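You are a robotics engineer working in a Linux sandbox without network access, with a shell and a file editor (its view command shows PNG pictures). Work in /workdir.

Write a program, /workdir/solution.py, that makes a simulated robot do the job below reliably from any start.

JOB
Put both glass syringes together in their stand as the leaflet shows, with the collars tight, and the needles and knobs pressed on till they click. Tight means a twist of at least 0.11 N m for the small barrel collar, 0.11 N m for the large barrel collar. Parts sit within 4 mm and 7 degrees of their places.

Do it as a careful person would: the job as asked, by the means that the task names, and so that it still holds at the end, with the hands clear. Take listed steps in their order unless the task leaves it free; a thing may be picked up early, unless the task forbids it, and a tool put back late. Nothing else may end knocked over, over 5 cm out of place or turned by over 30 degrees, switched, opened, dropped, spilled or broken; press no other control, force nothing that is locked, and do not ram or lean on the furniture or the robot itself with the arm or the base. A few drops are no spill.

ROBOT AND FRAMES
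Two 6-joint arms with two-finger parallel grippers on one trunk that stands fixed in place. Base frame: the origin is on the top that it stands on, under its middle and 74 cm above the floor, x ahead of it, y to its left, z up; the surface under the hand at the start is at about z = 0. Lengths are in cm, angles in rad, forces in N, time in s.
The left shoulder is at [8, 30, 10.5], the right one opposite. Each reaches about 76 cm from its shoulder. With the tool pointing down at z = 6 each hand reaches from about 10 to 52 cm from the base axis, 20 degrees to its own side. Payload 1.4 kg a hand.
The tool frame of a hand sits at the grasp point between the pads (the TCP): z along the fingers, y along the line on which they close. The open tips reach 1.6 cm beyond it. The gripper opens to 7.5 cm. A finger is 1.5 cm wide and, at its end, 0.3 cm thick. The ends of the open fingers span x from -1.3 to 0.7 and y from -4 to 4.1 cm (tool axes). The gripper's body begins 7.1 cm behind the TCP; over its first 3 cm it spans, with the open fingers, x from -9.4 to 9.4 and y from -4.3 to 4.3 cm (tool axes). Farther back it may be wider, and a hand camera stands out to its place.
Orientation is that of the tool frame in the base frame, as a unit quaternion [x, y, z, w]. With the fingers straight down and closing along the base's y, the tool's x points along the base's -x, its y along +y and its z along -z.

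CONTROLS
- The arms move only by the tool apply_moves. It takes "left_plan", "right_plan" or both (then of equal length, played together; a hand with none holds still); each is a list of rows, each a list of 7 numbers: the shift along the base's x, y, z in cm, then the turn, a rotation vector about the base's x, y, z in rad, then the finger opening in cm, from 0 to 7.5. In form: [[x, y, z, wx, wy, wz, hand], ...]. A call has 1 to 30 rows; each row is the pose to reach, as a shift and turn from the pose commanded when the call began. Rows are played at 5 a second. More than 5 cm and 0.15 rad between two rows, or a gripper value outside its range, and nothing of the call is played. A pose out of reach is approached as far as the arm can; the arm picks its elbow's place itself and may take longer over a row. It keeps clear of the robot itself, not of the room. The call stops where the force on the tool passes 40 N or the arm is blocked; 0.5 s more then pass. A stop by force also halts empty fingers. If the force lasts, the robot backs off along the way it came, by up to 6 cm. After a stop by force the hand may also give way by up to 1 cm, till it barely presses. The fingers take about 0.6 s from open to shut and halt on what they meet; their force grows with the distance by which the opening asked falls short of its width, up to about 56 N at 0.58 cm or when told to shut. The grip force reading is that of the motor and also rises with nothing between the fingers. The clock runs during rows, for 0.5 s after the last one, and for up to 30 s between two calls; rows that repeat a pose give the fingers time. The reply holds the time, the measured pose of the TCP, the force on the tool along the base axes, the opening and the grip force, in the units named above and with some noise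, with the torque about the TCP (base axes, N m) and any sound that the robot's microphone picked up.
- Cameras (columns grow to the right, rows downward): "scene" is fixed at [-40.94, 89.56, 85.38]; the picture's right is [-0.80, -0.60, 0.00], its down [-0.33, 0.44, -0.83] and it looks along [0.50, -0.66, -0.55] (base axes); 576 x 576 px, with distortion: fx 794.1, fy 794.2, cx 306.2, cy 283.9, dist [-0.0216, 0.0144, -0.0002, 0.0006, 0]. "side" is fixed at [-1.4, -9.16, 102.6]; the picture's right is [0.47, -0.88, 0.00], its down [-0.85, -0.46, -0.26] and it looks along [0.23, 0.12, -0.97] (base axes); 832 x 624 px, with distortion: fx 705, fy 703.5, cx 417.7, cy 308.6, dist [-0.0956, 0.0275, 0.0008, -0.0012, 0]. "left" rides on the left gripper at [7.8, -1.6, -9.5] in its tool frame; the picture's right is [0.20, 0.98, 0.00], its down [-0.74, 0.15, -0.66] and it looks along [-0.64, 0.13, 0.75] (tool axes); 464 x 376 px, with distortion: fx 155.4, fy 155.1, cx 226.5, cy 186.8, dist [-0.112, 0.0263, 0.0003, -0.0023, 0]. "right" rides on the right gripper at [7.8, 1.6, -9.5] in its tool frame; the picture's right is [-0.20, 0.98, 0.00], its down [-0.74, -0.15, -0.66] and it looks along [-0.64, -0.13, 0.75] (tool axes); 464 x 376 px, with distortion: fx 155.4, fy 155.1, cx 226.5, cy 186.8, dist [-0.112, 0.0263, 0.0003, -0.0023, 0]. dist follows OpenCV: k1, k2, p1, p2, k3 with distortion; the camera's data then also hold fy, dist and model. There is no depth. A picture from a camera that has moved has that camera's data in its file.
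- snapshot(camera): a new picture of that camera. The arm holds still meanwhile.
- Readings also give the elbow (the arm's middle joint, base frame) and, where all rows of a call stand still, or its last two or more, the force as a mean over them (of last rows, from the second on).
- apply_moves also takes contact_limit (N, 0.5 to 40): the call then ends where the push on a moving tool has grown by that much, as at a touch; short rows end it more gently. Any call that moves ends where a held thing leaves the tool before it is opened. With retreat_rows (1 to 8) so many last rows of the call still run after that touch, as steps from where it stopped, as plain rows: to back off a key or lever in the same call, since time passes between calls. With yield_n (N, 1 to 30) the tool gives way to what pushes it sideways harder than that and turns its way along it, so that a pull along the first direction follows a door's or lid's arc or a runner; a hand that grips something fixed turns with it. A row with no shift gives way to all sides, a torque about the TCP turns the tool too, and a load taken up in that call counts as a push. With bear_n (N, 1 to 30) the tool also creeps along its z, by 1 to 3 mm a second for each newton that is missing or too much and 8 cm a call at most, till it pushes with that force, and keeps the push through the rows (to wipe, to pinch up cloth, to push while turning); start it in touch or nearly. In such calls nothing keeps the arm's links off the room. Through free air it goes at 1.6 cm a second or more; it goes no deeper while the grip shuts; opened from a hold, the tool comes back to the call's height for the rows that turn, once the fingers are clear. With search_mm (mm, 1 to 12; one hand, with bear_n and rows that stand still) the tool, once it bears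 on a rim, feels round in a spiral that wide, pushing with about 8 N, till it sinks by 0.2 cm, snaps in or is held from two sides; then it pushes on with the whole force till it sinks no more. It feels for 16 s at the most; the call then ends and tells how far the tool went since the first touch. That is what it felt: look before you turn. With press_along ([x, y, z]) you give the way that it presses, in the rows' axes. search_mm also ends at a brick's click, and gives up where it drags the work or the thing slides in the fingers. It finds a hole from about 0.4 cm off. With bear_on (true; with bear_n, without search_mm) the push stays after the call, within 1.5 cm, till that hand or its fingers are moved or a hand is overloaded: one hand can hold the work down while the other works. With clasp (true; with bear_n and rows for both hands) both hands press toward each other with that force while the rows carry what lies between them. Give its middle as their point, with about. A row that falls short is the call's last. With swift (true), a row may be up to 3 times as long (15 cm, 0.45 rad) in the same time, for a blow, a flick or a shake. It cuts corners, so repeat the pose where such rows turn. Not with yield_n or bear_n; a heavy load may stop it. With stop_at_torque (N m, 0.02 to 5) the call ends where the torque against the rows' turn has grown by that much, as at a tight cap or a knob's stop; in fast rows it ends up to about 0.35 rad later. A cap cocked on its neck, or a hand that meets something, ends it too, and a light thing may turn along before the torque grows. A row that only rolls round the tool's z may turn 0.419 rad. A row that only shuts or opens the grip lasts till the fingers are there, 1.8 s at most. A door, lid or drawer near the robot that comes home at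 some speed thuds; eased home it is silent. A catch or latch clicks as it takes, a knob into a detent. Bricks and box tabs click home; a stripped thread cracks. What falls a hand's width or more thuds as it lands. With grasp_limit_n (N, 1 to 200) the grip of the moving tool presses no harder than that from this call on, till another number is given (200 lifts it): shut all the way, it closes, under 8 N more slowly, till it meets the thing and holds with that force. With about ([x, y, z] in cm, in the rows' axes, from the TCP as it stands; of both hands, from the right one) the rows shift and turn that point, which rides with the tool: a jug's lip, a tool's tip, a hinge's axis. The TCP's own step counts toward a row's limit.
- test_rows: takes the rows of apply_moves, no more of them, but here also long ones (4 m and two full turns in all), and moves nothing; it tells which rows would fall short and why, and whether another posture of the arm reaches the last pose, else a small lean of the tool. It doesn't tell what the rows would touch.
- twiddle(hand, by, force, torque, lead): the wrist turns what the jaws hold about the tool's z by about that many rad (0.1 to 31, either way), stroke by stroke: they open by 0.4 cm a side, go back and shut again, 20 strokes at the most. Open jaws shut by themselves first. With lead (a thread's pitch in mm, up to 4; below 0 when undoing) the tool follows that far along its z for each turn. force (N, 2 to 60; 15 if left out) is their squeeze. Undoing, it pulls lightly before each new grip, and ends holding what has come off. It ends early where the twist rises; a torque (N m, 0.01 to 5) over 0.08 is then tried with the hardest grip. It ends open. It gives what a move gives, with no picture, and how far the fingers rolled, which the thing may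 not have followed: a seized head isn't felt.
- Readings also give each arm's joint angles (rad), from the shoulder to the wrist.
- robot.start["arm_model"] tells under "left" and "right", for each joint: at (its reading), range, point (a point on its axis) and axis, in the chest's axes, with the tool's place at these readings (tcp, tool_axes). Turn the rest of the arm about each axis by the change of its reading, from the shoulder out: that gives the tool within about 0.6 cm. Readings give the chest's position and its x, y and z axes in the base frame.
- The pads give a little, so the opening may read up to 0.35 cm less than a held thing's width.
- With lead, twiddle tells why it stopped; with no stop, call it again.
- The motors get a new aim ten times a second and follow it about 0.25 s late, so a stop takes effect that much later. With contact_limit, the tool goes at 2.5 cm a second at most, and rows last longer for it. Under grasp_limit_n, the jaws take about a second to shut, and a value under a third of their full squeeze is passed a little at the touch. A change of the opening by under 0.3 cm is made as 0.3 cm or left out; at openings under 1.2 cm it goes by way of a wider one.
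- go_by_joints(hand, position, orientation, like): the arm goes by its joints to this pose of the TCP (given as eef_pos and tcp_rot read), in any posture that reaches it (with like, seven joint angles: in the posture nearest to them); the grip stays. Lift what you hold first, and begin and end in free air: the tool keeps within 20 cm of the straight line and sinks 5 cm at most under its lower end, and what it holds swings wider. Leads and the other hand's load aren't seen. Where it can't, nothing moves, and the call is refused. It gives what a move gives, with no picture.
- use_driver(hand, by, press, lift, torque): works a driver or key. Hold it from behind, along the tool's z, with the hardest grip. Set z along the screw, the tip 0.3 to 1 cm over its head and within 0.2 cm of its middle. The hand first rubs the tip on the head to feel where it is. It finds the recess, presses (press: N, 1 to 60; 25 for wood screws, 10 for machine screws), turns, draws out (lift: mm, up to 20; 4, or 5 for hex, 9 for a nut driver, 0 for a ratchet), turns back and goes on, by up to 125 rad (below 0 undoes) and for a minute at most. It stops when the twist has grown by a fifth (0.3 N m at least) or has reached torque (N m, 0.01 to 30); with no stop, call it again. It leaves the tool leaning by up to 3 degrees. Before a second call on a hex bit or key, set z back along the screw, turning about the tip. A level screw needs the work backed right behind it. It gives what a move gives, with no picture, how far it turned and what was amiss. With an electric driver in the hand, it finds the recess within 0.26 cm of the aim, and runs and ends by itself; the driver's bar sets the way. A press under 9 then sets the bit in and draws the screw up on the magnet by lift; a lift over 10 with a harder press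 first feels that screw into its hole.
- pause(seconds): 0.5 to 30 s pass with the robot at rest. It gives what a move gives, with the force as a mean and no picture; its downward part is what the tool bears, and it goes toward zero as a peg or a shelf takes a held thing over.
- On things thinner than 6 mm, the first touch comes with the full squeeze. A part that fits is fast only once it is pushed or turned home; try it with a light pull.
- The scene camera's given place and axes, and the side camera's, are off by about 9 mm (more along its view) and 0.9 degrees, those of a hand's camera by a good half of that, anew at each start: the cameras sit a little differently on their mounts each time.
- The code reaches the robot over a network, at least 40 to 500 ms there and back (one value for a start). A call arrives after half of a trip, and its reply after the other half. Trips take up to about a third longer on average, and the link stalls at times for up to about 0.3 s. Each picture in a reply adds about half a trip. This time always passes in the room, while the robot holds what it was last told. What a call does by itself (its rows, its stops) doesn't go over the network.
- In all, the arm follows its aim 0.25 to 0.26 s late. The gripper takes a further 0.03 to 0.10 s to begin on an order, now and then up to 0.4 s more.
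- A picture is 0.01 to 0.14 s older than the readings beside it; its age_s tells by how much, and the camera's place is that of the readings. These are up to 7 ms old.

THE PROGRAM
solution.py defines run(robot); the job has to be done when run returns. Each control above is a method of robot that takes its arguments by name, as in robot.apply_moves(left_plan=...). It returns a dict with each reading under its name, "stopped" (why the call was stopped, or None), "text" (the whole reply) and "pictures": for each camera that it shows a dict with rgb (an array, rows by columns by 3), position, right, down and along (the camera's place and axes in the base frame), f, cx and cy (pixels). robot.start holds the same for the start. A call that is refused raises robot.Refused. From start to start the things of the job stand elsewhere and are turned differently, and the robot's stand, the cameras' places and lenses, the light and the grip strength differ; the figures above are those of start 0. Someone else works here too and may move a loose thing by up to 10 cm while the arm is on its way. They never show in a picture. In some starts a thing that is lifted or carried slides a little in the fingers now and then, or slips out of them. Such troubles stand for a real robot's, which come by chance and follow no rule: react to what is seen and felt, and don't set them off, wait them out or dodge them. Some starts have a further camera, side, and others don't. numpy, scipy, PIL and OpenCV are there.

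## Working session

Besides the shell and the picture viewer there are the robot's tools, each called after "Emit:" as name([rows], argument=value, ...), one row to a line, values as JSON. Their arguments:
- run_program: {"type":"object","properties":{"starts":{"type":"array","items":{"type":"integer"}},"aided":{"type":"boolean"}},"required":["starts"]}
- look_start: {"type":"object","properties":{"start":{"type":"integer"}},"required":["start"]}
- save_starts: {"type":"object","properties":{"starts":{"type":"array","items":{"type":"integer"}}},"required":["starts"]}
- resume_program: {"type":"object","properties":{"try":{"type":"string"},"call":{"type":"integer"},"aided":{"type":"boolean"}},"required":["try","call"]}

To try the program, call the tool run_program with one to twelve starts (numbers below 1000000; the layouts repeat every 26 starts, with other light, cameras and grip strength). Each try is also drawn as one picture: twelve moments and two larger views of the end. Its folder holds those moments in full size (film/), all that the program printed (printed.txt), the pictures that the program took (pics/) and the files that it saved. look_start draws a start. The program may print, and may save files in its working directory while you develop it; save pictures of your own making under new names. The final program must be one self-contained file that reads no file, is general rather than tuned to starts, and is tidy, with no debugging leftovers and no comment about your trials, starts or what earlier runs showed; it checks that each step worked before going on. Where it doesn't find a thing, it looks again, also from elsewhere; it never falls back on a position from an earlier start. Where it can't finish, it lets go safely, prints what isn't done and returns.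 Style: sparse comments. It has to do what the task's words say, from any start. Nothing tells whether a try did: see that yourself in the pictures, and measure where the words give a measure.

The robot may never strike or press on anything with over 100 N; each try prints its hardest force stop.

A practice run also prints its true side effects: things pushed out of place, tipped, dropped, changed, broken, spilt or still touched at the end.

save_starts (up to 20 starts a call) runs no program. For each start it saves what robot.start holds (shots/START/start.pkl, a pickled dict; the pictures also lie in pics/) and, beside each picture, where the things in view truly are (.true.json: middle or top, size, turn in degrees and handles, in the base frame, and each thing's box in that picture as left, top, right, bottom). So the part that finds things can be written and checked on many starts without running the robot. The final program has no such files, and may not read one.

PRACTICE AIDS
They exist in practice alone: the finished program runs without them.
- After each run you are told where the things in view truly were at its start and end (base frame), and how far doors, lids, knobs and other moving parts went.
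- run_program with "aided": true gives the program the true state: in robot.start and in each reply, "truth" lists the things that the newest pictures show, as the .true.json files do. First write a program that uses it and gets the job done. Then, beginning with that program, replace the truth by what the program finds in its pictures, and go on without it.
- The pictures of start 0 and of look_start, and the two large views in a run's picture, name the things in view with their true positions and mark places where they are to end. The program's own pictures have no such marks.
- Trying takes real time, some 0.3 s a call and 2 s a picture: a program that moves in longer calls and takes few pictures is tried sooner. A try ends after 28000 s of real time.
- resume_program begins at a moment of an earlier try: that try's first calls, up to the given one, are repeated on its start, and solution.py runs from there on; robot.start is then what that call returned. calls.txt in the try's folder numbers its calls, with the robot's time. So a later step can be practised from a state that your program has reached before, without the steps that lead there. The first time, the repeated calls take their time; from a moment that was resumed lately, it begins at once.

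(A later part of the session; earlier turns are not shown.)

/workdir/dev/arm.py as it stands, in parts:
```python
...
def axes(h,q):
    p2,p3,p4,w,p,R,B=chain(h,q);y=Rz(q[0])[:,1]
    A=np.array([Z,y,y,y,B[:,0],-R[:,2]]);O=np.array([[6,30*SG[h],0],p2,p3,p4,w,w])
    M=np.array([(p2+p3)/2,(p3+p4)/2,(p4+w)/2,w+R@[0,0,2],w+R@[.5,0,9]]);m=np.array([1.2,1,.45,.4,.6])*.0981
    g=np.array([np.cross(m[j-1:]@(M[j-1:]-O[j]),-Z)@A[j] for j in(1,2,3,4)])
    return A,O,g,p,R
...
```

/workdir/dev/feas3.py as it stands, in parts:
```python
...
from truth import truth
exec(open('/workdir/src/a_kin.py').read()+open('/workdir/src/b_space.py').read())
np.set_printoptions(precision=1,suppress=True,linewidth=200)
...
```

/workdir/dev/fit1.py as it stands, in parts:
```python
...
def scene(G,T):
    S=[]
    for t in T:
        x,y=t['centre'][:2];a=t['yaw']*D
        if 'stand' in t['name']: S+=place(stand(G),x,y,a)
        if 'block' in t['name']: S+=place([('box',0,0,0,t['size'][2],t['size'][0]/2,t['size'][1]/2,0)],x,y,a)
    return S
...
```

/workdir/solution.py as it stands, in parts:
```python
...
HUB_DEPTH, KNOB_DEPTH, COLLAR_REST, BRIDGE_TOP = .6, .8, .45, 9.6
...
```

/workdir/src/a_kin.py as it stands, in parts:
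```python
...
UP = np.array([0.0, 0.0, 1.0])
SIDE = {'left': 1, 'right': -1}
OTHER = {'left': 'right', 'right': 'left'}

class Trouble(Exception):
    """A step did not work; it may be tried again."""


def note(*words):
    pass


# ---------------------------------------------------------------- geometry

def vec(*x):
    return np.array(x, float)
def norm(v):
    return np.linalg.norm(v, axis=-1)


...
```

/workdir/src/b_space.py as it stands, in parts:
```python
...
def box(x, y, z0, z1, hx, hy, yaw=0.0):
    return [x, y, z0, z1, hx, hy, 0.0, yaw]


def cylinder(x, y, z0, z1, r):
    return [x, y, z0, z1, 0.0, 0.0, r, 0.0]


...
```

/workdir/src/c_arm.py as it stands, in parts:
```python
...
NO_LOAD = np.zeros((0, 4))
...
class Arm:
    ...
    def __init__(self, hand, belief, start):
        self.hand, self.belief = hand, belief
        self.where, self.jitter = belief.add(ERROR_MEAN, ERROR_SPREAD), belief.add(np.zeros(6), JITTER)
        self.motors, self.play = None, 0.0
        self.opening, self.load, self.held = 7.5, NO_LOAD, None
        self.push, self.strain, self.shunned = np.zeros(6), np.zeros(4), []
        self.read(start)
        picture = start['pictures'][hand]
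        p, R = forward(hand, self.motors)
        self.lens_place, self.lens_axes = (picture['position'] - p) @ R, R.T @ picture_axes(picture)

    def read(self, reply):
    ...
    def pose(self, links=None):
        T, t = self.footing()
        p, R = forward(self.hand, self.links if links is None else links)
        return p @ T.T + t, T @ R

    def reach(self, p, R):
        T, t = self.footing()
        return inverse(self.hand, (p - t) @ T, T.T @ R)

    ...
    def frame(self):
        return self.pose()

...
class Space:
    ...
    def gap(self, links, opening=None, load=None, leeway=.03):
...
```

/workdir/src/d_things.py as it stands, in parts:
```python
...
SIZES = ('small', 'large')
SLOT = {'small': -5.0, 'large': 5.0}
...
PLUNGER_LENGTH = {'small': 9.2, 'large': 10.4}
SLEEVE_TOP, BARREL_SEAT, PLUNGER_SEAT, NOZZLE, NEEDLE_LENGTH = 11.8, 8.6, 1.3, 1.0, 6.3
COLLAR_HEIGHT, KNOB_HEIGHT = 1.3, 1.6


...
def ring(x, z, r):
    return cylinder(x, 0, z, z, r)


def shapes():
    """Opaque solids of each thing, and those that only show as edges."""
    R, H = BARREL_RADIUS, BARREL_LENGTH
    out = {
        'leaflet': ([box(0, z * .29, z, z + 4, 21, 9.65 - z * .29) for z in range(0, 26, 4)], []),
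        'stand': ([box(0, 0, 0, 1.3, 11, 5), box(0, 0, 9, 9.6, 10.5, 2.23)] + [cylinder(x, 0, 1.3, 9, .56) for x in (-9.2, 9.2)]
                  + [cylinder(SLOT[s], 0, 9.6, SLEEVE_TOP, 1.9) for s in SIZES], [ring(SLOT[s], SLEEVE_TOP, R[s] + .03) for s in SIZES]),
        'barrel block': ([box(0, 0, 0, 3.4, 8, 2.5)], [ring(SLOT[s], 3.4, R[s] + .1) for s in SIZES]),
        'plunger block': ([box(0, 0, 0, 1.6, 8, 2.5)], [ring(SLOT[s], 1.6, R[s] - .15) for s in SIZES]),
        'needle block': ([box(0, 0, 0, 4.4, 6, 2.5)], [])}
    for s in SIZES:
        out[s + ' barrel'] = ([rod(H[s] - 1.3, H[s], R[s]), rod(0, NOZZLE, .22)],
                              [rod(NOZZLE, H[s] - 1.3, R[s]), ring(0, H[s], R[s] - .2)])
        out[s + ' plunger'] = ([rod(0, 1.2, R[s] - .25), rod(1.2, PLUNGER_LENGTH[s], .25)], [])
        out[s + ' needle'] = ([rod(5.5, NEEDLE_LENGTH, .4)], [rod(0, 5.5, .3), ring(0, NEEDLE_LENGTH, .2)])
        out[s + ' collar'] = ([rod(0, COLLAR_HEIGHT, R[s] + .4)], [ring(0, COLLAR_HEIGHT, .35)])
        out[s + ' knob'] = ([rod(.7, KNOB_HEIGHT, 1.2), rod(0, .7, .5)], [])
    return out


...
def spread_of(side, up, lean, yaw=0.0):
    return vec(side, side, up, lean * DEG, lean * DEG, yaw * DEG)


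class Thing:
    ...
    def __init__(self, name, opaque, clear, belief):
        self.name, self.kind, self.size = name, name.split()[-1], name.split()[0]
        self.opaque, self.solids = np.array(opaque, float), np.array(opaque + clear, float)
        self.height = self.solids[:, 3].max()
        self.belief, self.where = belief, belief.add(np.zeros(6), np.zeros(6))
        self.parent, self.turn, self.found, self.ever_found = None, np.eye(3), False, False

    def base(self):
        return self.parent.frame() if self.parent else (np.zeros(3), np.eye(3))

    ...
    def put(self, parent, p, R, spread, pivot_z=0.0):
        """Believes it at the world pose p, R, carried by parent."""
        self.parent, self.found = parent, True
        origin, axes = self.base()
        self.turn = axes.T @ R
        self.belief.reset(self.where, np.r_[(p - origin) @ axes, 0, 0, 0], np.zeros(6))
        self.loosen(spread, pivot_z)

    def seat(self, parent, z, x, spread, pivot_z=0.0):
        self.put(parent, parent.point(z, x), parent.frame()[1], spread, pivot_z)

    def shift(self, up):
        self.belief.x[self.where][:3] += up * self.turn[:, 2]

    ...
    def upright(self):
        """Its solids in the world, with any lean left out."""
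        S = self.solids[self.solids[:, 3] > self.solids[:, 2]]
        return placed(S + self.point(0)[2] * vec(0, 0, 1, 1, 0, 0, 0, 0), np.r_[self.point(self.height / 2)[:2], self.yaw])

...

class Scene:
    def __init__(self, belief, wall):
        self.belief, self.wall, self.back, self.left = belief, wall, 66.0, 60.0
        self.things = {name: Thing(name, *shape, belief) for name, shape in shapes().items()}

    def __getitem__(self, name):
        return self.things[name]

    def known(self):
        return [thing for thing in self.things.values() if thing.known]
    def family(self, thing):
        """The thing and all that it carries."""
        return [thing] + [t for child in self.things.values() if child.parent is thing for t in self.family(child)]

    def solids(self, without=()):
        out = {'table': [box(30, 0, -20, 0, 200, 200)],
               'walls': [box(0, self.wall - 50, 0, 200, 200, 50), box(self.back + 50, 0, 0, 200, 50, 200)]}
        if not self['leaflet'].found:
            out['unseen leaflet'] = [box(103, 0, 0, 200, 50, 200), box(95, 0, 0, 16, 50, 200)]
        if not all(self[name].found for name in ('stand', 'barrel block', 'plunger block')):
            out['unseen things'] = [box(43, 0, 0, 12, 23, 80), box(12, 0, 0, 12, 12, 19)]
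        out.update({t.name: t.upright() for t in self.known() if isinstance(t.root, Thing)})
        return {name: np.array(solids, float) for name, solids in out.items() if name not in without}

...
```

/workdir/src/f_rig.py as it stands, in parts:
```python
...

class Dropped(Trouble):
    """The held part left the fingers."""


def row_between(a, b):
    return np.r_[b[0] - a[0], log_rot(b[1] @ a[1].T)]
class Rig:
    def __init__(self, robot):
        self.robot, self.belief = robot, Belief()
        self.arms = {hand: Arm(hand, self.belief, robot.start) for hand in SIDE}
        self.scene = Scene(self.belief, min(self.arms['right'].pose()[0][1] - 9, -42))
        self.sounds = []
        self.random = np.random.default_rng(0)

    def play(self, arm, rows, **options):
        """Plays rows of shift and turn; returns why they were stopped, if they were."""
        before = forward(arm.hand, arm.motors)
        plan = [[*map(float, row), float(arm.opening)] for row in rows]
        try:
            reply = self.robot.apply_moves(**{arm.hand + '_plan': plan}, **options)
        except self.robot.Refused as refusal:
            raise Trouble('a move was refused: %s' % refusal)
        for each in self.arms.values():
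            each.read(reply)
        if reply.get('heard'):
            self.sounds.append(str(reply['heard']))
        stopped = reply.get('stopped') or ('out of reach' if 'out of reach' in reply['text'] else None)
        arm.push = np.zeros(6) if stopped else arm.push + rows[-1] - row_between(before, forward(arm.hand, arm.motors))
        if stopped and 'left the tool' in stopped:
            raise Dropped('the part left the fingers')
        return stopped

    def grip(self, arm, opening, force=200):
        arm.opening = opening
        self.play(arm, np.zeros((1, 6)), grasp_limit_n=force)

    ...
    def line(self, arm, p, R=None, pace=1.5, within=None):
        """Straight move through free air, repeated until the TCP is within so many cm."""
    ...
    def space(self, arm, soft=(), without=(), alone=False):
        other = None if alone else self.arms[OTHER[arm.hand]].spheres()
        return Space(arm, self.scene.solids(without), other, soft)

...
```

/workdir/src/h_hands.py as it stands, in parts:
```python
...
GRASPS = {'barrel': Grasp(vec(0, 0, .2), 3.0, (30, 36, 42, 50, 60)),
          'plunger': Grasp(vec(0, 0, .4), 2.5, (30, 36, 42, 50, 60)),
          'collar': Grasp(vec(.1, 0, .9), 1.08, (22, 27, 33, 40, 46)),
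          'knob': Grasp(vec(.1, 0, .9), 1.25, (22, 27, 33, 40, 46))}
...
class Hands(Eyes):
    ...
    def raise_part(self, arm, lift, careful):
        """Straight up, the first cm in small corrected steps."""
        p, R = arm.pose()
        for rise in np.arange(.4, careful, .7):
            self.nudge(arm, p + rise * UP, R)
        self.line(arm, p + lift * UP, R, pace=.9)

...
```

```bash
cd /workdir && cat src/h_hands.py src/h_screw.py src/i_job.py
```

```text
# ---------------------------------------------------------------- picking up and putting in

Grasp = collections.namedtuple('Grasp', 'point depth tilts')
GRASPS = {'barrel': Grasp(vec(0, 0, .2), 3.0, (30, 36, 42, 50, 60)),
          'plunger': Grasp(vec(0, 0, .4), 2.5, (30, 36, 42, 50, 60)),
          'collar': Grasp(vec(.1, 0, .9), 1.08, (22, 27, 33, 40, 46)),
          'knob': Grasp(vec(.1, 0, .9), 1.25, (22, 27, 33, 40, 46))}
HEADINGS = np.arange(0, 360, 7.5) * DEG
# A place for a part's foot, the height it comes down from, what it may touch, how hard it presses, what hangs under it.
Station = collections.namedtuple('Station', 'foot lift soft force below', defaults=(0, 0))
# The point `tip` up a part's axis is to pass the point z, x of a holder.
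Gate = collections.namedtuple('Gate', 'part tip holder z x', defaults=(0,))


def width(part):
    return .5 if part.kind == 'plunger' else 2 * part.opaque[0, 6]


def fits(arm, part):
    return -.28 < arm.width - width(part) < .1


def grip_height(part, tilt, spare=0.0):
    """Where on the part's axis the grasp point lies when the fingertips reach their depth under its top."""
    grasp = GRASPS[part.kind]
    tips = max(.45 * math.sin(tilt) + 1.6 * math.cos(tilt), .85 * math.sin(tilt) + 1.2 * math.cos(tilt))
    return part.height - grasp.depth + spare + tips + (aim(0, tilt) @ grasp.point)[2]


def heading_of(R):
    return math.atan2(-R[0, 1], R[1, 1])


class Hands(Eyes):
    def names(self, thing):
        return [t.name for t in self.scene.family(thing)]

    def rate(self, arm, part, tilt, height, station):
        """Best score and tool axes for holding the part at a station."""
        point, R = GRASPS[part.kind].point, aim(HEADINGS, tilt)
        p = station.foot + (height + vec(0, station.lift))[:, None, None] * UP - R @ point
        links = arm.reach(p, np.broadcast_to(R, p.shape + (3,)))
        load = np.array([(*(point + (z - height) * aim(0, tilt)[2]), part.solids[:, 6].max() if z > 0 else .4)
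                         for z in np.arange(.5 - station.below, part.height)])
        gap = self.space(arm, station.soft, self.names(part), alone=True).gap(links, width(part) + 2, load).min(0)
        score = 1.5 * np.minimum(gap, 2) - arm.dislike(links).max(0)
        if station.force:
            pressing = np.nan_to_num(links[0] + arm.give(links[0], station.foot, station.force))
            score -= arm.dislike(pressing) + 4 * np.maximum(1.2 - own_gap(arm.hand, arm.to_motors(pressing)), 0)
        score[gap < .3] = -50
        return score.max(), R[score.argmax()]

    def plan(self, part, stations):
        """Picks the hand, its tilt and its axes at each station."""
        if isinstance(part.parent, Arm):
            grips = [(part.parent, *part.parent.hold_on_part(), 0)]
        else:
            grips = [(arm, tilt, grip_height(part, tilt), .25 * rank) for arm in self.arms.values()
                     for rank, tilt in enumerate(vec(*GRASPS[part.kind].tilts) * DEG)]
        best = -30, None
        for arm, tilt, height, cost in grips:
            scores, turns = zip(*[self.rate(arm, part, tilt, height, station) for station in stations])
            score = (min(scores) + np.mean(scores)) / 2 - cost
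            if min(scores) > -30 and score > best[0]:
                best = score, (arm, height, turns)
        if best[1] is None:
            raise Trouble('no hand has room to move the ' + part.name)
        note('plan', part.name, best[1][0].hand, best[0], [(math.acos(-R[2, 2]) / DEG, heading_of(R) / DEG) for R in best[1][2]])
        return best[1]

    def fetch(self, part, *stations):
        """Gets the part into a hand that can take it to the stations; returns the hand and its axes at each."""
        if isinstance(part.parent, Arm):
            try:
                arm, _, turns = self.plan(part, stations)
                return arm, *turns
            except Trouble:
                self.put_back(part.parent)
        source = self.source(part)
        arm, height, turns = self.plan(part, (source, *stations))
        self.pick(arm, part, height, turns[0], source)
        return arm, *turns[1:]

    def source(self, part):
        """The station at which a part is lifted out."""
        below = part.point(0)[2] - min(t.point(0)[2] for t in self.scene.family(part))
        if part.parent is None:
            return Station(part.point(0), 5, ['table'])
        top = part.parent.point(part.parent.height)[2]
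        return Station(part.point(0), max(top - part.point(-below)[2] + 2, 4.5), self.names(part.root) + ['table'], 0, below)

    def glide(self, arm, goal, rises, within=.04):
        """Comes down to goal(0) by these heights over it, and corrects until the TCP is there."""
        rest = arm.push[2]
        for rise in list(rises) + [0] * 6:
            p, R = goal(rise)
            miss = p - arm.pose()[0]
            if rise == 0 and norm(miss[:2]) < within and abs(miss[2]) < .1 and norm(log_rot(R @ arm.pose()[1].T)) < .008:
                break
            self.nudge(arm, p, R)
            if rest - arm.push[2] > 1.1:
                self.ease(arm, rest)
                raise Blocked('the %s hand met something' % arm.hand)
        miss = goal(0)[0] - arm.pose()[0]
        note('   glide miss', miss, log_rot(goal(0)[1] @ arm.pose()[1].T) / DEG, 'lag', rest - arm.push[2])
        if norm(miss) > .4:
            self.ease(arm, rest)
            raise Blocked('the %s hand does not get to its place' % arm.hand)

    def ease(self, arm, rest):
        """Takes back what the hand has been asked to go down beyond where it is."""
        self.nudge(arm, *arm.pose(), np.r_[0, 0, max(rest - arm.push[2], 0), 0, 0, 0])

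    def close_on(self, arm, part):
        self.grip(arm, 0, 20)
        self.grip(arm, 0)
        note('   width', arm.width)
        return fits(arm, part)

    def pick(self, arm, part, height, R, source):
        grasp = GRASPS[part.kind]

        def goal(rise):
            return part.point(height) + rise * UP - R @ grasp.point, R

        self.grip(arm, width(part) + 2)
        self.make_way(arm, arm.reach(*goal(0))[None])
        self.travel(arm, arm.reach(*goal(min(source.lift, 6))))
        self.observe([arm], part)
        self.line(arm, *goal(grasp.depth + 1))
        self.observe([arm], part)
        self.glide(arm, goal, (1.8, .8, .3), .06)
        if not self.close_on(arm, part):
            twin = self.scene[OTHER[part.size] + ' ' + part.kind]
            if part.parent is twin.parent is None and fits(arm, twin):
                part.swap(twin)
            else:
                part.root.found = False
            self.let_go(arm, grasp.depth + 2)
            raise Trouble('the fingers did not close on the ' + part.name)
        self.take(arm, part, height)
        self.raise_part(arm, source.lift, source.lift - 1.5 if part.home else 0)

    def take(self, arm, part, height):
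        """Believes the part centred between the fingers."""
        (p, R), (foot, axes), grip = arm.pose(), part.frame(), part.point(height)
        part.home = part.parent
        if part.home:
            part.home_x, _, part.home_z = (foot - part.home.point(0)) @ part.home.frame()[1]
            self.jostle(part.home)
        across = R[:, 1]
        up = unit(axes[:, 2] - across * (axes[:, 2] @ across))
        grip = grip - across * ((grip - p) @ across)
        part.put(arm, grip - height * up, np.c_[np.cross(across, up), across, up], vec(.08, .02, .06, .3 * DEG, 1.2 * DEG, 0), height)
        arm.held, arm.grip_width = part, arm.width
        self.weigh(arm)

    def jostle(self, thing):
        thing.root.loosen(spread_of(.15, 0, 0, 1))

    def raise_part(self, arm, lift, careful):
        """Straight up, the first cm in small corrected steps."""
        p, R = arm.pose()
        for rise in np.arange(.4, careful, .7):
            self.nudge(arm, p + rise * UP, R)
        self.line(arm, p + lift * UP, R, pace=.9)

    def let_go(self, arm, rise, spare=1.6):
        arm.held, arm.load = None, NO_LOAD
        self.grip(arm, min(arm.width + spare, 7.5))
        p, R = arm.pose()
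        self.nudge(arm, p + .6 * UP, R)
        self.line(arm, p + rise * UP, R)

    def through(self, arm, R, gate, aside=np.zeros(3)):
        """For a height over the gate: the TCP's pose, near the axes R, at which the held part stands upright there."""
        def goal(rise):
            p0, R0 = arm.pose()
            level = exp_rot(np.cross(R @ R0.T @ arm.held.frame()[1][:, 2], UP)) @ R
            place = gate.holder.point(gate.z, gate.x) + aside + rise * UP
            return place - level @ R0.T @ (gate.part.point(gate.tip) - p0), level
        return goal

    def present(self, arm, R, gate, depth, above=2.2):
        """Brings the held part over a gate, and the other hand to where it sees both from the side."""
        other, goal = self.arms[OTHER[arm.hand]], self.through(arm, R, gate)
        stroke = np.array([arm.reach(*goal(rise)) for rise in np.linspace(above, -depth, 4)])
        self.make_way(arm, stroke)
        self.travel(arm, arm.reach(*goal(above)))
        self.watchers = [arm]
        self.observe(self.watchers, gate.holder)
        points = np.array([gate.holder.point(gate.z, gate.x), gate.part.point(gate.tip)])
        try:
            self.face(points, [other], [points[0] - arm.lens(arm.links)[0]], keep_clear=np.vstack(arm.spheres(stroke)))
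            self.watchers = [other, arm]
        except Trouble as trouble:
            note('no side view:', trouble)
        self.observe(self.watchers, gate.holder)

    def lower(self, arm, goal, depth, step, strain):
        """Goes down from goal(0) by steps, until it is this deep or lags by strain cm. Returns how deep it got."""
        rest, got = arm.push[2], goal(0)[0][2] - arm.pose()[0][2]
        trace = []
        while got < depth - .03 and rest - arm.push[2] < strain:
            self.nudge(arm, *goal(-got - min(step, depth - got + .1)))
            got = goal(0)[0][2] - arm.pose()[0][2]
            trace.append('%.2f/%.2f(%.0f;%.2f)' % (got, rest - arm.push[2], arm.force[2], norm((goal(-got)[0] - arm.pose()[0])[:2])))
        note('   lower', *trace)
        if got < depth - .03:
            self.ease(arm, rest)
        return got

    def enter(self, arm, R, gate, depth):
        """Passes a tip this deep through a gate; where it is stopped, looks again and tries a little aside."""
        rings = [(0, 0)] * 2 + [(r, a) for r in (.12, .24) for a in (0, 180, 90, 270)]
        for r, angle in rings:
            goal = self.through(arm, R, gate, r * rot(2, heading_of(R) + angle * DEG)[:, 0])
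            try:
                self.glide(arm, lambda rise: goal(rise + .25), (.5,))
                if self.lower(arm, goal, depth, .2, .8) > depth - .15:
                    return goal
            except Blocked as trouble:
                note('   ', trouble)
            note('   stopped at the gate', r, angle)
            self.raise_part(arm, 1.2, 1)
            self.observe(self.watchers, gate.holder)
        raise Trouble('the %s does not go into the %s' % (gate.part.name, gate.holder.name))

    def put_in(self, arm, R, gate, rest):
        """Sinks the held part through the gate till its foot rests at that height of the holder, and lets go."""
        part, full = gate.part, gate.z - gate.tip - rest
        goal = self.enter(arm, R, gate, min(.5, full - .1))
        self.lower(arm, goal, full - .3, .5, 1.1)
        if abs(self.lower(arm, goal, full + .5, .25, .55) - full) > .35:
            raise Trouble('the %s does not go home in the %s' % (part.name, gate.holder.name))
        part.seat(gate.holder, rest, gate.x, spread_of(.04, .08, 1), gate.tip + .6)
        self.jostle(gate.holder)
        self.let_go(arm, 5)

    def put_back(self, arm):
        """Returns the held part to its holder, or to a free place on the table."""
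        part = arm.held
        if part.home is None:
            return self.set_down(arm)
        below = part.point(0)[2] - min(t.point(0)[2] for t in self.scene.family(part))
        lift = part.home.height - part.home_z + below + 2.2
        _, _, (R,) = self.plan(part, [Station(part.home.point(part.home_z, part.home_x), lift, self.names(part.home.root), 0, below)])
        self.return_to(arm, R, part.home, part.home_z, part.home_x)

    def return_to(self, arm, R, holder, z, x):
        """Puts the held barrel or plunger into a hole of a block or the stand."""
        part, *hanging = self.scene.family(arm.held)
        gate = Gate(part, NOZZLE * (part.kind == 'barrel'), holder, holder.height, x)
        if hanging:
            self.present(arm, R, Gate(hanging[0], 0, holder, holder.height, x), 9)
            self.enter(arm, R, Gate(hanging[0], 0, holder, BRIDGE_TOP, x), .6)
        else:
            self.present(arm, R, gate, 2.2, 2 + gate.tip)
        self.put_in(arm, R, gate, z)

    def set_down(self, arm):
        part = arm.held
        solids = np.vstack([s for name, s in self.scene.solids().items() if name != 'table'] + [ROBOT_FEET])
        room = np.minimum(solid_gaps(TABLE_CELLS + UP, solids).min(1), 7) - .15 * norm(TABLE_CELLS - pivot(arm.hand) * [5, .8, 0])
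        foot = TABLE_CELLS[room.argmax()]
        _, _, (R,) = self.plan(part, [Station(foot, 4, ['table'])])
        goal = self.through(arm, R, Gate(part, 0, Spot(foot), 0))
        self.travel(arm, arm.reach(*goal(4)))
        self.line(arm, *goal(1.2))
        self.lower(arm, goal, 1, .25, .55)
        part.put(None, part.point(0) * [1, 1, 0], np.eye(3), spread_of(.2, 0, 0))
        self.let_go(arm, 5)

    def press(self, arm, goal, tip, deepest):
        """Presses straight down ever harder till a click, and eases off. Tells if it clicked."""
        rest, drift, heard = arm.push.copy(), np.zeros(6), len(self.sounds)

        def bear(push):
            links, point = arm.links, arm.held.point(tip)
            arm.strain = joint_torques(arm.hand, links, point, push * UP)[1:5]
            p, R = goal(arm.pose()[0][2] - goal(0)[0][2])
            here = forward(arm.hand, arm.motors)
            drift[:] += .4 * row_between(here, arm.aimed(p, R))
            bent = row_between(here, forward(arm.hand, arm.motors + arm.give(links, point, push)))
            self.nudge(arm, p, R, rest + bent + drift - arm.push)
            miss = goal(0)[0] - arm.pose()[0]
            note('     press %d: %.2f (%.0f; %.2f; %.1f)' % (push, miss[2], arm.force[2], norm(miss[:2]), norm(log_rot(R @ arm.pose()[1].T)) / DEG))
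            return norm(miss[:2]) < .6 and miss[2] < deepest

        def clicked():
            return any('snap' in sound or 'click' in sound for sound in self.sounds[heard:])

        try:
            for push in range(3, 34, 3):
                if not bear(push) or clicked():
                    break
            bear(push / 2)
            bear(0)
        except Dropped:
            raise
        except Trouble as trouble:
            note('   press ended:', trouble)
            self.ease(arm, rest[2])
        finally:
            arm.strain = np.zeros(4)
        return clicked()

    def click_on(self, arm, R, gate, depth):
        """Presses the held part on to a push fit, at most three times."""
        for _ in range(3):
            goal = self.through(arm, R, gate)
            try:
                self.glide(arm, lambda rise: goal(rise + .25), (.5,))
                self.lower(arm, goal, depth + .3, .2, .5)
                if self.press(arm, goal, gate.tip, depth + .8):
                    return
            except Blocked as trouble:
                note('   ', trouble)
            self.raise_part(arm, depth + 1.2, 2)
            self.observe(self.watchers, gate.holder)
        raise Trouble('the %s did not click on to the %s' % (gate.part.name, gate.holder.name))


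# ---------------------------------------------------------------- screwing with two hands

HOLD_POINT, HOLD_HEIGHT, PITCH = vec(0, 0, .85), 4.45, .15
HOME_TWIST, SLIP_TWIST = .21, .13
Screwing = collections.namedtuple('Screwing', 'holder hold turner tilt first last')


def hold_pose(barrel, R, back=0.0):
    return barrel.point(HOLD_HEIGHT) - R @ (HOLD_POINT + back * UP) + .25 * max(back - 2, 0) * UP, R


def turn_pose(collar, heading, tilt, rise=0.0):
    R = aim(heading, tilt)
    return collar.point(grip_height(collar, tilt, .15)) + rise * UP - R @ GRASPS['collar'].point, R


class Wrists(Hands):
    def plan_screwing(self, barrel, collar):
        """Picks the hand that holds the barrel, and the longest stroke beside it for the hand that turns."""
        best, soft = (-30, None), self.names(barrel)
        for holder in self.arms.values():
            turner = self.arms[OTHER[holder.hand]]
            strokes, space = [], self.space(turner, soft, alone=True)
            for tilt in vec(35, 27, 43, 51) * DEG:
                links = np.array([turner.reach(*turn_pose(collar, HEADINGS, tilt, rise)) for rise in (-.3, 5)])
                gap = space.gap(links, width(collar) + 1.6, leeway=.06).min(0)
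                strokes.append((tilt, gap > .5, turner.spheres(links[:, gap > .5], width(collar) + .9),
                                np.minimum(gap, 2) - turner.dislike(links).max(0) - abs(tilt - 35 * DEG)))
            space = self.space(holder, soft + ['stand'], alone=True)
            for tilt in vec(84, 92, 76, 68) * DEG:
                R = aim(HEADINGS, tilt)
                links = np.array([holder.reach(*hold_pose(barrel, R, back)) for back in (0, 2.5, 5)])
                gap = space.gap(links, width(barrel) + 1.8, leeway=.05).min(0)
                ease = np.minimum(gap, 2) - holder.dislike(links).max(0) - abs(tilt - 84 * DEG)
                for i, (turn_tilt, free, spheres, turn_ease) in itertools.product(np.flatnonzero(gap > .5), strokes):
                    clear = free.copy()
                    clear[free] = mutual_gap(spheres, holder.spheres(links[0, i], width(barrel))).min(0) > .25
                    for count in range(3, 11):
                        window = (np.arange(len(HEADINGS))[:, None] + np.arange(count + 1)) % len(HEADINGS)
                        score = np.where(clear[window].all(1), ease[i] + turn_ease[window].min(1) + 3 * math.log(count), -99)
                        if score.max() > best[0]:
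                            last = HEADINGS[score.argmax()]
                            best = score.max(), Screwing(holder, R[i], turner, turn_tilt, last + count * HEADINGS[1], last)
        if best[1] is None:
            raise Trouble('the hands have no room to turn the ' + collar.name)
        plan = best[1]
        note('plan screwing', plan.holder.hand, best[0], math.acos(-plan.hold[2, 2]) / DEG, heading_of(plan.hold) / DEG, vec(*plan[3:]) / DEG)
        return plan

    def hold_barrel(self, arm, barrel, R):
        self.grip(arm, width(barrel) + 1.8)
        self.make_way(arm, arm.reach(*hold_pose(barrel, R))[None])
        self.travel(arm, arm.reach(*hold_pose(barrel, R, 5)))
        self.observe([arm], barrel)
        self.line(arm, *hold_pose(barrel, R, 2.5))
        self.observe([arm], barrel)
        self.glide(arm, lambda back: hold_pose(barrel, R, back), (2, 1.2, .5), .06)
        if not self.close_on(arm, barrel):
            barrel.root.found = False
            raise Trouble('the fingers did not close on the ' + barrel.name)

    def stroke_left(self, plan):
        """The angle that the turning hand can still go clockwise."""
        return wrap(heading_of(plan.turner.pose()[1]) - plan.last)

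    def swing(self, plan, collar, angle, pace, **options):
        """Swings the turning hand clockwise about the collar's axis, following the thread while it grips."""
        turner, before, t = plan.turner, self.stroke_left(plan), np.linspace(0, 1, 13)[1:]
        p, R = turn_pose(collar, plan.last + before - t * angle, plan.tilt)
        sink = .1 * angle * t[:, None] * UP * (turner.opening == 0)
        stopped = self.follow(turner, turner.reach(p - sink, R), pace, **options)
        if stopped and 'torque' not in stopped:
            raise Trouble(stopped)
        if turner.opening == 0:
            collar.screwed += before - self.stroke_left(plan)
            collar.shift(np.clip(COLLAR_REST + PITCH * collar.screwed / (2 * math.pi), 0, COLLAR_HOME) * -1
                         + collar.parent.height - (collar.point(0) - collar.parent.point(0))[2])
        return stopped

    def regrip(self, plan, collar, heading):
        self.grip(plan.turner, width(collar) + .9)
        self.swing(plan, collar, wrap(plan.last + self.stroke_left(plan) - heading), 2)
        self.glide(plan.turner, lambda rise: turn_pose(collar, heading, plan.tilt, rise), (), .08)
        idle = plan.holder.torque[2]
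        if not self.close_on(plan.turner, collar):
            raise Trouble('the fingers did not close on the ' + collar.name)
        return idle

    def drive(self, plan, collar):
        """Turns the collar down by strokes, and creeps on where it resists till both wrists feel it home."""
        turner, holder = plan.turner, plan.holder
        idle, free, twists = [self.regrip(plan, collar, plan.first)], [0.0], None
        while collar.screwed < 7 * math.pi:
            if self.stroke_left(plan) < 4 * DEG:
                idle.append(self.regrip(plan, collar, plan.first))
            if twists is None:
                if self.swing(plan, collar, self.stroke_left(plan), .9, stop_at_torque=.15):
                    twists = []
                else:
                    free.append(turner.torque[2])
                note('   stroke', collar.screwed / DEG, turner.torque[2], holder.torque[2], turner.force, holder.force, [true_of(t)['yaw'] for t in (collar.parent, collar)], true_of(collar)['centre'][2])
                continue
            before, step = self.stroke_left(plan), -1.5 * DEG * UP
            self.play(turner, [np.r_[np.cross(step, turner.pose()[0] - collar.point(1)), step]] * 3)
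            collar.screwed += before - self.stroke_left(plan)
            twists.append((turner.torque[2] - np.median(free) + np.median(idle) - holder.torque[2]) / 2)
            note('     creep', collar.screwed / DEG, twists[-1], turner.torque[2], holder.torque[2], [true_of(t)['yaw'] for t in (collar.parent, collar)])
            if len(twists) > 2 and np.mean(twists[-3:]) > HOME_TWIST or len(twists) > 30 and np.mean(twists[-10:]) > SLIP_TWIST:
                return
            if len(twists) > 40 or len(twists) > 7 and np.mean(twists[-6:]) < .04:
                twists = None
        raise Trouble('the %s does not get tight' % collar.name)

    def screw(self, barrel, collar):
        plan = self.plan_screwing(barrel, collar)
        turner, holder = plan.turner, plan.holder

        def goal(rise):
            return turn_pose(collar, plan.first, plan.tilt, rise)

        self.hold_barrel(holder, barrel, plan.hold)
        self.grip(turner, width(collar) + 1.6)
        self.travel(turner, turner.reach(*goal(5)), may_ask=False)
        self.observe([turner], collar)
        self.line(turner, *goal(2))
        self.observe([turner], collar)
        self.glide(turner, goal, (1.2, .5), .1)
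        self.drive(plan, collar)
        collar.fast = True
        self.let_go(turner, 5, 1)
        self.withdraw(holder)


# ---------------------------------------------------------------- the job

class Job(Wrists):
    def parts(self, size):
        return [self.scene[size + ' ' + kind] for kind in ('barrel', 'needle', 'plunger', 'collar', 'knob')]

    def sleeve(self, size, below=0.0):
        stand = self.scene['stand']
        return Station(stand.point(BARREL_SEAT, SLOT[size]), 5.4 + below + (below == 0) * .4, ['stand'], 0, below)

    def seat_barrel(self, size):
        barrel, needle = self.parts(size)[:2]
        arm, R = self.fetch(barrel, self.sleeve(size, NEEDLE_OUT * (needle.parent is barrel)))
        self.return_to(arm, R, self.scene['stand'], BARREL_SEAT, SLOT[size])
        self.observe([arm], barrel)

    def fit_needle(self, size):
        barrel, needle = self.parts(size)[:2]
        block = self.scene['needle block']
        arm, R, _ = self.fetch(barrel, Station(needle.point(NEEDLE_OUT), 6, self.names(block), 27, NEEDLE_OUT),
                               self.sleeve(size, NEEDLE_OUT))
        gate = Gate(barrel, 0, needle, NEEDLE_LENGTH)
        self.present(arm, R, gate, 1)
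        self.click_on(arm, R, gate, NEEDLE_LENGTH - NEEDLE_OUT)
        needle.seat(barrel, -NEEDLE_OUT, 0, spread_of(.03, .1, 1.5), NEEDLE_LENGTH)
        self.weigh(arm)
        self.jostle(block)
        self.raise_part(arm, 6, 4)
        self.observe(self.watchers)

    def fit_plunger(self, size):
        barrel, _, plunger = self.parts(size)[:3]
        full = barrel.height - PLUNGER_SEAT
        arm, R = self.fetch(plunger, Station(barrel.point(PLUNGER_SEAT), full + 2.2, self.names(barrel) + ['stand']))
        gate = Gate(plunger, 0, barrel, barrel.height)
        self.present(arm, R, gate, full)
        self.put_in(arm, R, gate, PLUNGER_SEAT)
        self.observe([arm], plunger)

    def place_collar(self, size):
        barrel, _, plunger, collar, _ = self.parts(size)
        rest = barrel.height - COLLAR_REST
        arm, R = self.fetch(collar, Station(barrel.point(rest), 6, self.names(barrel)))
        self.present(arm, R, Gate(collar, 0, plunger, plunger.height), 3.5)
        self.enter(arm, R, Gate(collar, .9, plunger, plunger.height), .6)
        self.put_in(arm, R, Gate(collar, 0, barrel, barrel.height), rest)
        collar.screwed = 0
        self.observe([arm], collar)

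    def tighten_collar(self, size):
        barrel, _, _, collar, _ = self.parts(size)
        self.screw(barrel, collar)

    def fit_knob(self, size):
        barrel, _, plunger, _, knob = self.parts(size)
        rest = plunger.height - KNOB_DEPTH
        arm, R = self.fetch(knob, Station(plunger.point(rest), 3.5, self.names(barrel), 27))
        gate = Gate(knob, 0, plunger, plunger.height)
        self.present(arm, R, gate, 1)
        self.click_on(arm, R, gate, KNOB_DEPTH)
        knob.seat(plunger, rest, 0, spread_of(.03, .15, 1.5), .5)
        self.jostle(barrel)
        self.let_go(arm, 4)
        self.observe([arm], knob)

    def open_steps(self):
        """What is still to do, in the leaflet's order."""
        steps = []
        for size in SIZES:
            barrel, needle, plunger, collar, knob = self.parts(size)
            seated = barrel.parent is self.scene['stand']
            steps += [(0, self.seat_barrel, size)] * (not seated and (needle.parent is barrel or barrel.home is not self.scene['stand']))
            steps += [(1, self.fit_needle, size)] * (needle.parent is not barrel)
            steps += [(2, self.fit_plunger, size)] * (plunger.parent is not barrel)
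            steps += [(3, self.place_collar, size)] * (collar.parent is not barrel)
            steps += [(4, self.tighten_collar, size)] * (not collar.fast)
            steps += [(5, self.fit_knob, size)] * (knob.parent is not plunger)
        return [(step, size) for _, step, size in sorted(steps, key=lambda step: step[0])]

    def recover(self):
        """Brings both hands clear, with whatever they still hold."""
        for arm in sorted(self.arms.values(), key=lambda arm: arm.pose()[1][2, 2]):
            self.withdraw(arm)

    def work(self):
        failures = collections.Counter()
        if not self.scene['leaflet'].found:
            self.survey()
            self.finished('survey')
        while self.open_steps():
            step, size = self.open_steps()[0]
            name = '%s (%s)' % (step.__name__.replace('_', ' '), size)
            try:
                if failures[name]:
                    self.recover()
                self.find_missing()
                step(size)
                self.finished(name)
            except Trouble as trouble:
                print('%s: %s' % (name, trouble))
                failures[name] += 1
                if failures[name] > 4:
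                    raise

    def finished(self, name):
        pass


def run(robot):
    job = Job(robot)
    try:
        job.work()
    except Trouble as trouble:
        print('Not finished: %s' % trouble)
```

```bash
cd /workdir && python3 - <<'P'
import re
def sub(f, a, b, n=1):
    s = open(f).read()
    assert s.count(a) >= 1, (f, a)
    if n == 1: assert s.count(a) == 1, (f, a, s.count(a))
    open(f, 'w').write(s.replace(a, b))

sub('src/a_kin.py', "OTHER = {'left': 'right', 'right': 'left'}", "OTHER = {'left': 'right', 'right': 'left', 'small': 'large', 'large': 'small'}")
sub('src/a_kin.py', '''    """A step did not work; it may be tried again."""
''', '''    """A step did not work; it may be tried again."""


class Blocked(Trouble):
    """A hand met something on its way."""


class Dropped(Trouble):
    """The held part left the fingers."""
''')
sub('src/f_rig.py', '''class Dropped(Trouble):
    """The held part left the fingers."""


''', '')
sub('src/d_things.py', '''SLEEVE_TOP, BARREL_SEAT, PLUNGER_SEAT, NOZZLE, NEEDLE_LENGTH = 11.8, 8.6, 1.3, 1.0, 6.3
COLLAR_HEIGHT, KNOB_HEIGHT = 1.3, 1.6
''', '''SLEEVE_TOP, BRIDGE_TOP, BARREL_SEAT, PLUNGER_SEAT, NOZZLE = 11.8, 9.6, 8.6, 1.3, 1.0
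NEEDLE_LENGTH, NEEDLE_OUT, KNOB_HEIGHT, KNOB_DEPTH = 6.3, 5.7, 1.6, .9
COLLAR_HEIGHT, COLLAR_REST, COLLAR_HOME = 1.3, .45, .75
''')
sub('src/d_things.py', "box(0, 0, 9, 9.6, 10.5, 2.23)] + [cylinder(x, 0, 1.3, 9, .56) for x in (-9.2, 9.2)]\n                  + [cylinder(SLOT[s], 0, 9.6, SLEEVE_TOP, 1.9) for s in SIZES], [ring(SLOT[s], SLEEVE_TOP, R[s] + .03) for s in SIZES]),",
    "box(0, 0, 9, BRIDGE_TOP, 10.5, 2.23)]\n                  + [cylinder(x, 0, 1.3, 9, .56) for x in (-9.2, 9.2)] + [cylinder(SLOT[s], 0, BRIDGE_TOP, SLEEVE_TOP, 1.9) for s in SIZES],\n                  [ring(SLOT[s], SLEEVE_TOP, R[s] + .03) for s in SIZES]),")
sub('src/d_things.py', '''        self.parent, self.turn, self.found, self.ever_found = None, np.eye(3), False, False
''', '''        self.parent, self.turn, self.found, self.ever_found = None, np.eye(3), False, False
        self.home, self.home_x, self.home_z = None, 0.0, 0.0
        self.screwed, self.fast = 0.0, False
''')
sub('src/d_things.py', '''    def shift(self, up):
''', '''    def swap(self, twin):
        self.where, twin.where = twin.where, self.where

    def shift(self, up):
''')
sub('src/d_things.py', '''class Scene:
''', '''class Spot:
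    """A place on the table."""

    def __init__(self, foot):
        self.foot = foot

    def point(self, z, x=0.0):
        return self.foot + z * UP


class Scene:
''')
sub('src/d_things.py', '''        if not all(self[name].found for name in ('stand', 'barrel block', 'plunger block')):
            out['unseen things'] = [box(43, 0, 0, 12, 23, 80), box(12, 0, 0, 12, 12, 19)]
''', '''        if not all(self[name].ever_found for name in ('stand', 'barrel block', 'plunger block')):
            out['unseen things'] = [box(43, 0, 0, 12, 23, 80), box(12, 0, 0, 12, 12, 19)]
        for thing in self.things.values():
            if thing.ever_found and not thing.found:
                top = max(t.point(t.height)[2] for t in self.family(thing))
                out['strayed ' + thing.name] = thing.upright()[:1] * [1, 1, 0, 0, 1, 1, 1, 1] + [0, 0, 0, top, 0, 0, 8, 0]
''')
sub('src/d_things.py', '''    def solids(self, without=()):
''', '''    def overhang(self, part):
        """How far what the part carries hangs under its foot."""
        return part.point(0)[2] - min(t.point(0)[2] for t in self.family(part))

    def solids(self, without=()):
''')
sub('src/h_hands.py', "        below = part.point(0)[2] - min(t.point(0)[2] for t in self.scene.family(part))\n", "        below = self.scene.overhang(part)\n", 2)
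sub('src/h_hands.py', "*part.parent.hold_on_part()", "*hold_of(part.parent)")
sub('src/h_hands.py', '''def heading_of(R):
''', '''def hold_of(arm):
    """The hand's tilt against the held part, and how high on it the grasp point lies."""
    (p, R), (foot, axes) = arm.pose(), arm.held.frame()
    return math.acos(-R[:, 2] @ axes[:, 2]), (p + R @ GRASPS[arm.held.kind].point - foot) @ axes[:, 2]


def heading_of(R):
''')
sub('src/h_hands.py', '''    def through(self, arm, R, gate, aside=np.zeros(3)):
''', '''    def withdraw(self, arm):
        """Opens empty fingers a little and takes the hand straight out into free air."""
        if not arm.held and arm.opening == 0:
            self.grip(arm, min(arm.width + 1.6, 7.5))
        p, R = arm.pose()
        level = R[2, 2] > -.45 and not arm.held
        way = np.arange(14)[:, None] * (.15 * UP - R[:, 2] if level else UP)
        far = np.argmax(np.minimum(self.space(arm, alone=True).gap(arm.reach(p + way, R), leeway=0), 1.8))
        if far and level:
            self.line(arm, p + way[far], R)
        elif far:
            self.raise_part(arm, far, far - 1.5 if arm.held else 1)

    def through(self, arm, R, gate, aside=np.zeros(3)):
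''')

sub('src/f_rig.py', '''        self.sounds = []
''', '''        self.sounds, self.watchers = [], []
''')
sub('src/f_rig.py', '''        if stopped and 'left the tool' in stopped:
            raise Dropped('the part left the fingers')
        return stopped
''', '''        if arm.held and ('left the tool' in (stopped or '') or arm.width < arm.grip_width - .3):
            raise Dropped('the %s left the fingers' % self.lose(arm).name)
        return stopped

    def lose(self, arm):
        """A part that falls while it is still in its hole is back at home; any other has to be looked for."""
        part, home = arm.held, arm.held.home
        foot = part.point(-self.scene.overhang(part))
        arm.held, arm.load = None, NO_LOAD
        if home and norm((foot - home.point(0, part.home_x))[:2]) < 1.5 and foot[2] < home.height + 3:
            part.seat(home, part.home_z, part.home_x, spread_of(.1, .1, 3), 1)
        else:
            part.put(None, foot * [1, 1, 0], np.eye(3), np.zeros(6))
            part.found, part.ever_found = False, True
        return part
''')
sub('src/c_arm.py', "self.opening, self.load, self.held = 7.5, NO_LOAD, None", "self.opening, self.load, self.held, self.grip_width = 7.5, NO_LOAD, None, 0.0")
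P
grep -n "def fit_edges" -A 28 src/e_wfit.py | head -5; ls runs/025_start28 | head -20; ls runs/025_start28 | wc -l; ls runs; cat dev/mock.py; sed -n 1,40p dev/base.py
```

```text
30:def fit_edges(belief, K, noise, sample, rising=False):
31-    """Updates the belief by edges. K gives the shifts and turns of bodies against the camera, noise what it
32-    leaves out; sample(reach) gives the edges' Jacobian in those terms and the candidates across them."""
33-    x0, C = belief.x.copy(), K @ belief.P @ K.T + np.diag(noise ** 2)
34-    z, g = np.zeros(len(K)), np.zeros(len(K))
calls.txt
ck0045.pkl
ck0088.pkl
ck0134.pkl
ck0215.pkl
ck0304.pkl
ck0357.pkl
ck0405.pkl
ck0446.pkl
ck0493.pkl
ck0595.pkl
ck0688.pkl
ck0733.pkl
ck0777.pkl
film
film.png
log.txt
o0048.jpg
o0048.pkl
o0050.jpg
138
003_start5
004_start4
005_start4
006_start4
007_start13
007_start25
007_start4
008_start13
008_start25
008_start4
009_start4
010_start4
011_start4
012_start4
013_start4
014_start4
015_start4
016_start4
016_start5
017_start26
017_start28
017_start29
017_start32
017_start36
017_start45
017_start46
017_start48
018_start26
018_start28
018_start30
018_start35
018_start36
018_start44
018_start46
018_start49
019_start26
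019_start30
020_start28
020_start30
020_start35
021_start26
022_start26
023_start26
024_start26
025_start26
025_start28
025_start30
025_start35
026_start28
027_start30
import sys;sys.path.insert(0,'/workdir/dev')
from base import *
from truth import truth,start
class Mock:
    class Refused(Exception): pass
    def __init__(s,n):
        s.start=dict(start(n));s.start['truth']=s.T=truth(n);s.st={k:v for k,v in s.start.items() if k!='pictures'};s.st['stopped']=None;s.st['text']='';s.n=0;s.rows=0
    def apply_moves(s,**k):
        s.n+=1
        for h in SG:
            P=k.get(h+'_plan')
            if not P: continue
            assert len(P)<=30;s.rows+=len(P)
            P=np.array(P);d=np.diff(np.vstack([np.zeros(7),P]),axis=0);assert np.linalg.norm(d[:,:3],axis=1).max()<5
            p=np.array(s.st[h+'_eef_pos'])+P[-1,:3];R=rv(P[-1,3:6])@Rot.from_quat(s.st[h+'_tcp_rot']).as_matrix();q=ik(h,p,R)
            if margin(h,q)<0: print('MOCK out of reach',h,p,q)
            if q is None: continue
            s.st[h+'_eef_pos']=p.tolist();s.st[h+'_tcp_rot']=Rot.from_matrix(R).as_quat().tolist();g=SG[h]
            s.st[h+'_joint angles']=[-g*q[0],q[1],0,q[2],q[3],g*q[4]+math.pi/2,g*q[5]];s.st[h+'_opening']=P[-1,6]
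        return dict(s.st)
    def pause(s,**k): return dict(s.st)
    def snapshot(s,camera): return dict(text='',truth=s.T,pictures={camera:dict(s.start['pictures'].get(camera,s.start['pictures']['scene']))})
if __name__=='__main__':
    import os,importlib.util
    sp=importlib.util.spec_from_file_location('sol',sys.argv[1]);m=importlib.util.module_from_spec(sp);sp.loader.exec_module(m);os.chdir('/tmp')
    for n in sys.argv[2:]:
        r=Mock(int(n));t=time.time();m.run(r);print('start',n,'calls',r.n,'rows',r.rows,'%.1fs'%(time.time()-t))
import numpy as np, math, pickle, time, cv2
from scipy.spatial.transform import Rotation as Rot
np.set_printoptions(precision=3,suppress=True,linewidth=200)
Z=np.array([0,0,1.0]); D=math.pi/180
def rv(v): return cv2.Rodrigues(np.asarray(v,float))[0]
def logR(R): return Rot.from_matrix(R).as_rotvec()
def unit(v): return np.asarray(v,float)/np.linalg.norm(v)
def Rx(a): c,s=math.cos(a),math.sin(a); return np.array([[1,0,0],[0,c,-s],[0,s,c]])
def Ry(a): c,s=math.cos(a),math.sin(a); return np.array([[c,0,s],[0,1,0],[-s,0,c]])
def Rz(a): c,s=math.cos(a),math.sin(a); return np.array([[c,-s,0],[s,c,0],[0,0,1]])
R0=np.diag([-1.,1,-1])
def ori(phi,th): return Rz(phi)@Ry(-th)@R0
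L1,L2,L3,OFF=26.403,25.224,7.398,0.2402
TOOL=np.array([4.4,0,16.631])
SG={'left':1,'right':-1}
LO={'left':np.array([-3.019,-1.536,.035,-1.536,-1.536,-2.059]),'right':np.array([-2.583,-1.536,.035,-1.536,-1.536,-2.059])}
HI={'left':np.array([2.583,2.059,3.054,1.536,1.536,2.059]),'right':np.array([3.019,2.059,3.054,1.536,1.536,2.059])}
def canon(h,j):
    s=SG[h]; return np.array([-s*j[0],j[1],j[3],j[4],s*(j[5]-math.pi/2),s*j[6]])
def chain(h,q):
    A=Rz(q[0]);b=np.array([6,30*SG[h],10.5])
    p2=b+A@[2,0,0]
    p3=p2+A@Ry(q[1])@[0,0,L1]
    p4=p3+A@Ry(q[1]+q[2]-OFF)@[0,0,L2]
    B=A@Ry(q[1]+q[2]+q[3]-math.pi)
    w=p4+B@[0,0,-L3]
    R=B@Rx(q[4])@Rz(q[5])@R0
    return p2,p3,p4,w,w+R@TOOL,R,B
def fk(h,q):
    c=chain(h,q);return c[4],c[5]
def ik(h,p,R):
    w=p-R@TOOL-np.array([6,30*SG[h],10.5])
    psi=math.atan2(w[1],w[0]);M=Rz(-psi)@R@R0
    b=math.asin(max(-1,min(1,-M[1,2])));a=math.atan2(M[0,2],M[2,2]);c=math.atan2(M[1,0],M[1,1])
    r=math.hypot(w[0],w[1])-2+L3*math.sin(a);z=w[2]+L3*math.cos(a)
    k=(r*r+z*z-L1*L1-L2*L2)/(2*L1*L2)
    if abs(k)>1: return None
    e=math.acos(k);q2=math.atan2(r,z)-math.atan2(L2*math.sin(e),L1+L2*k);q3=e+OFF
    return np.array([psi,q2,q3,a+math.pi-q2-q3,b,c])
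def margin(h,q):
```

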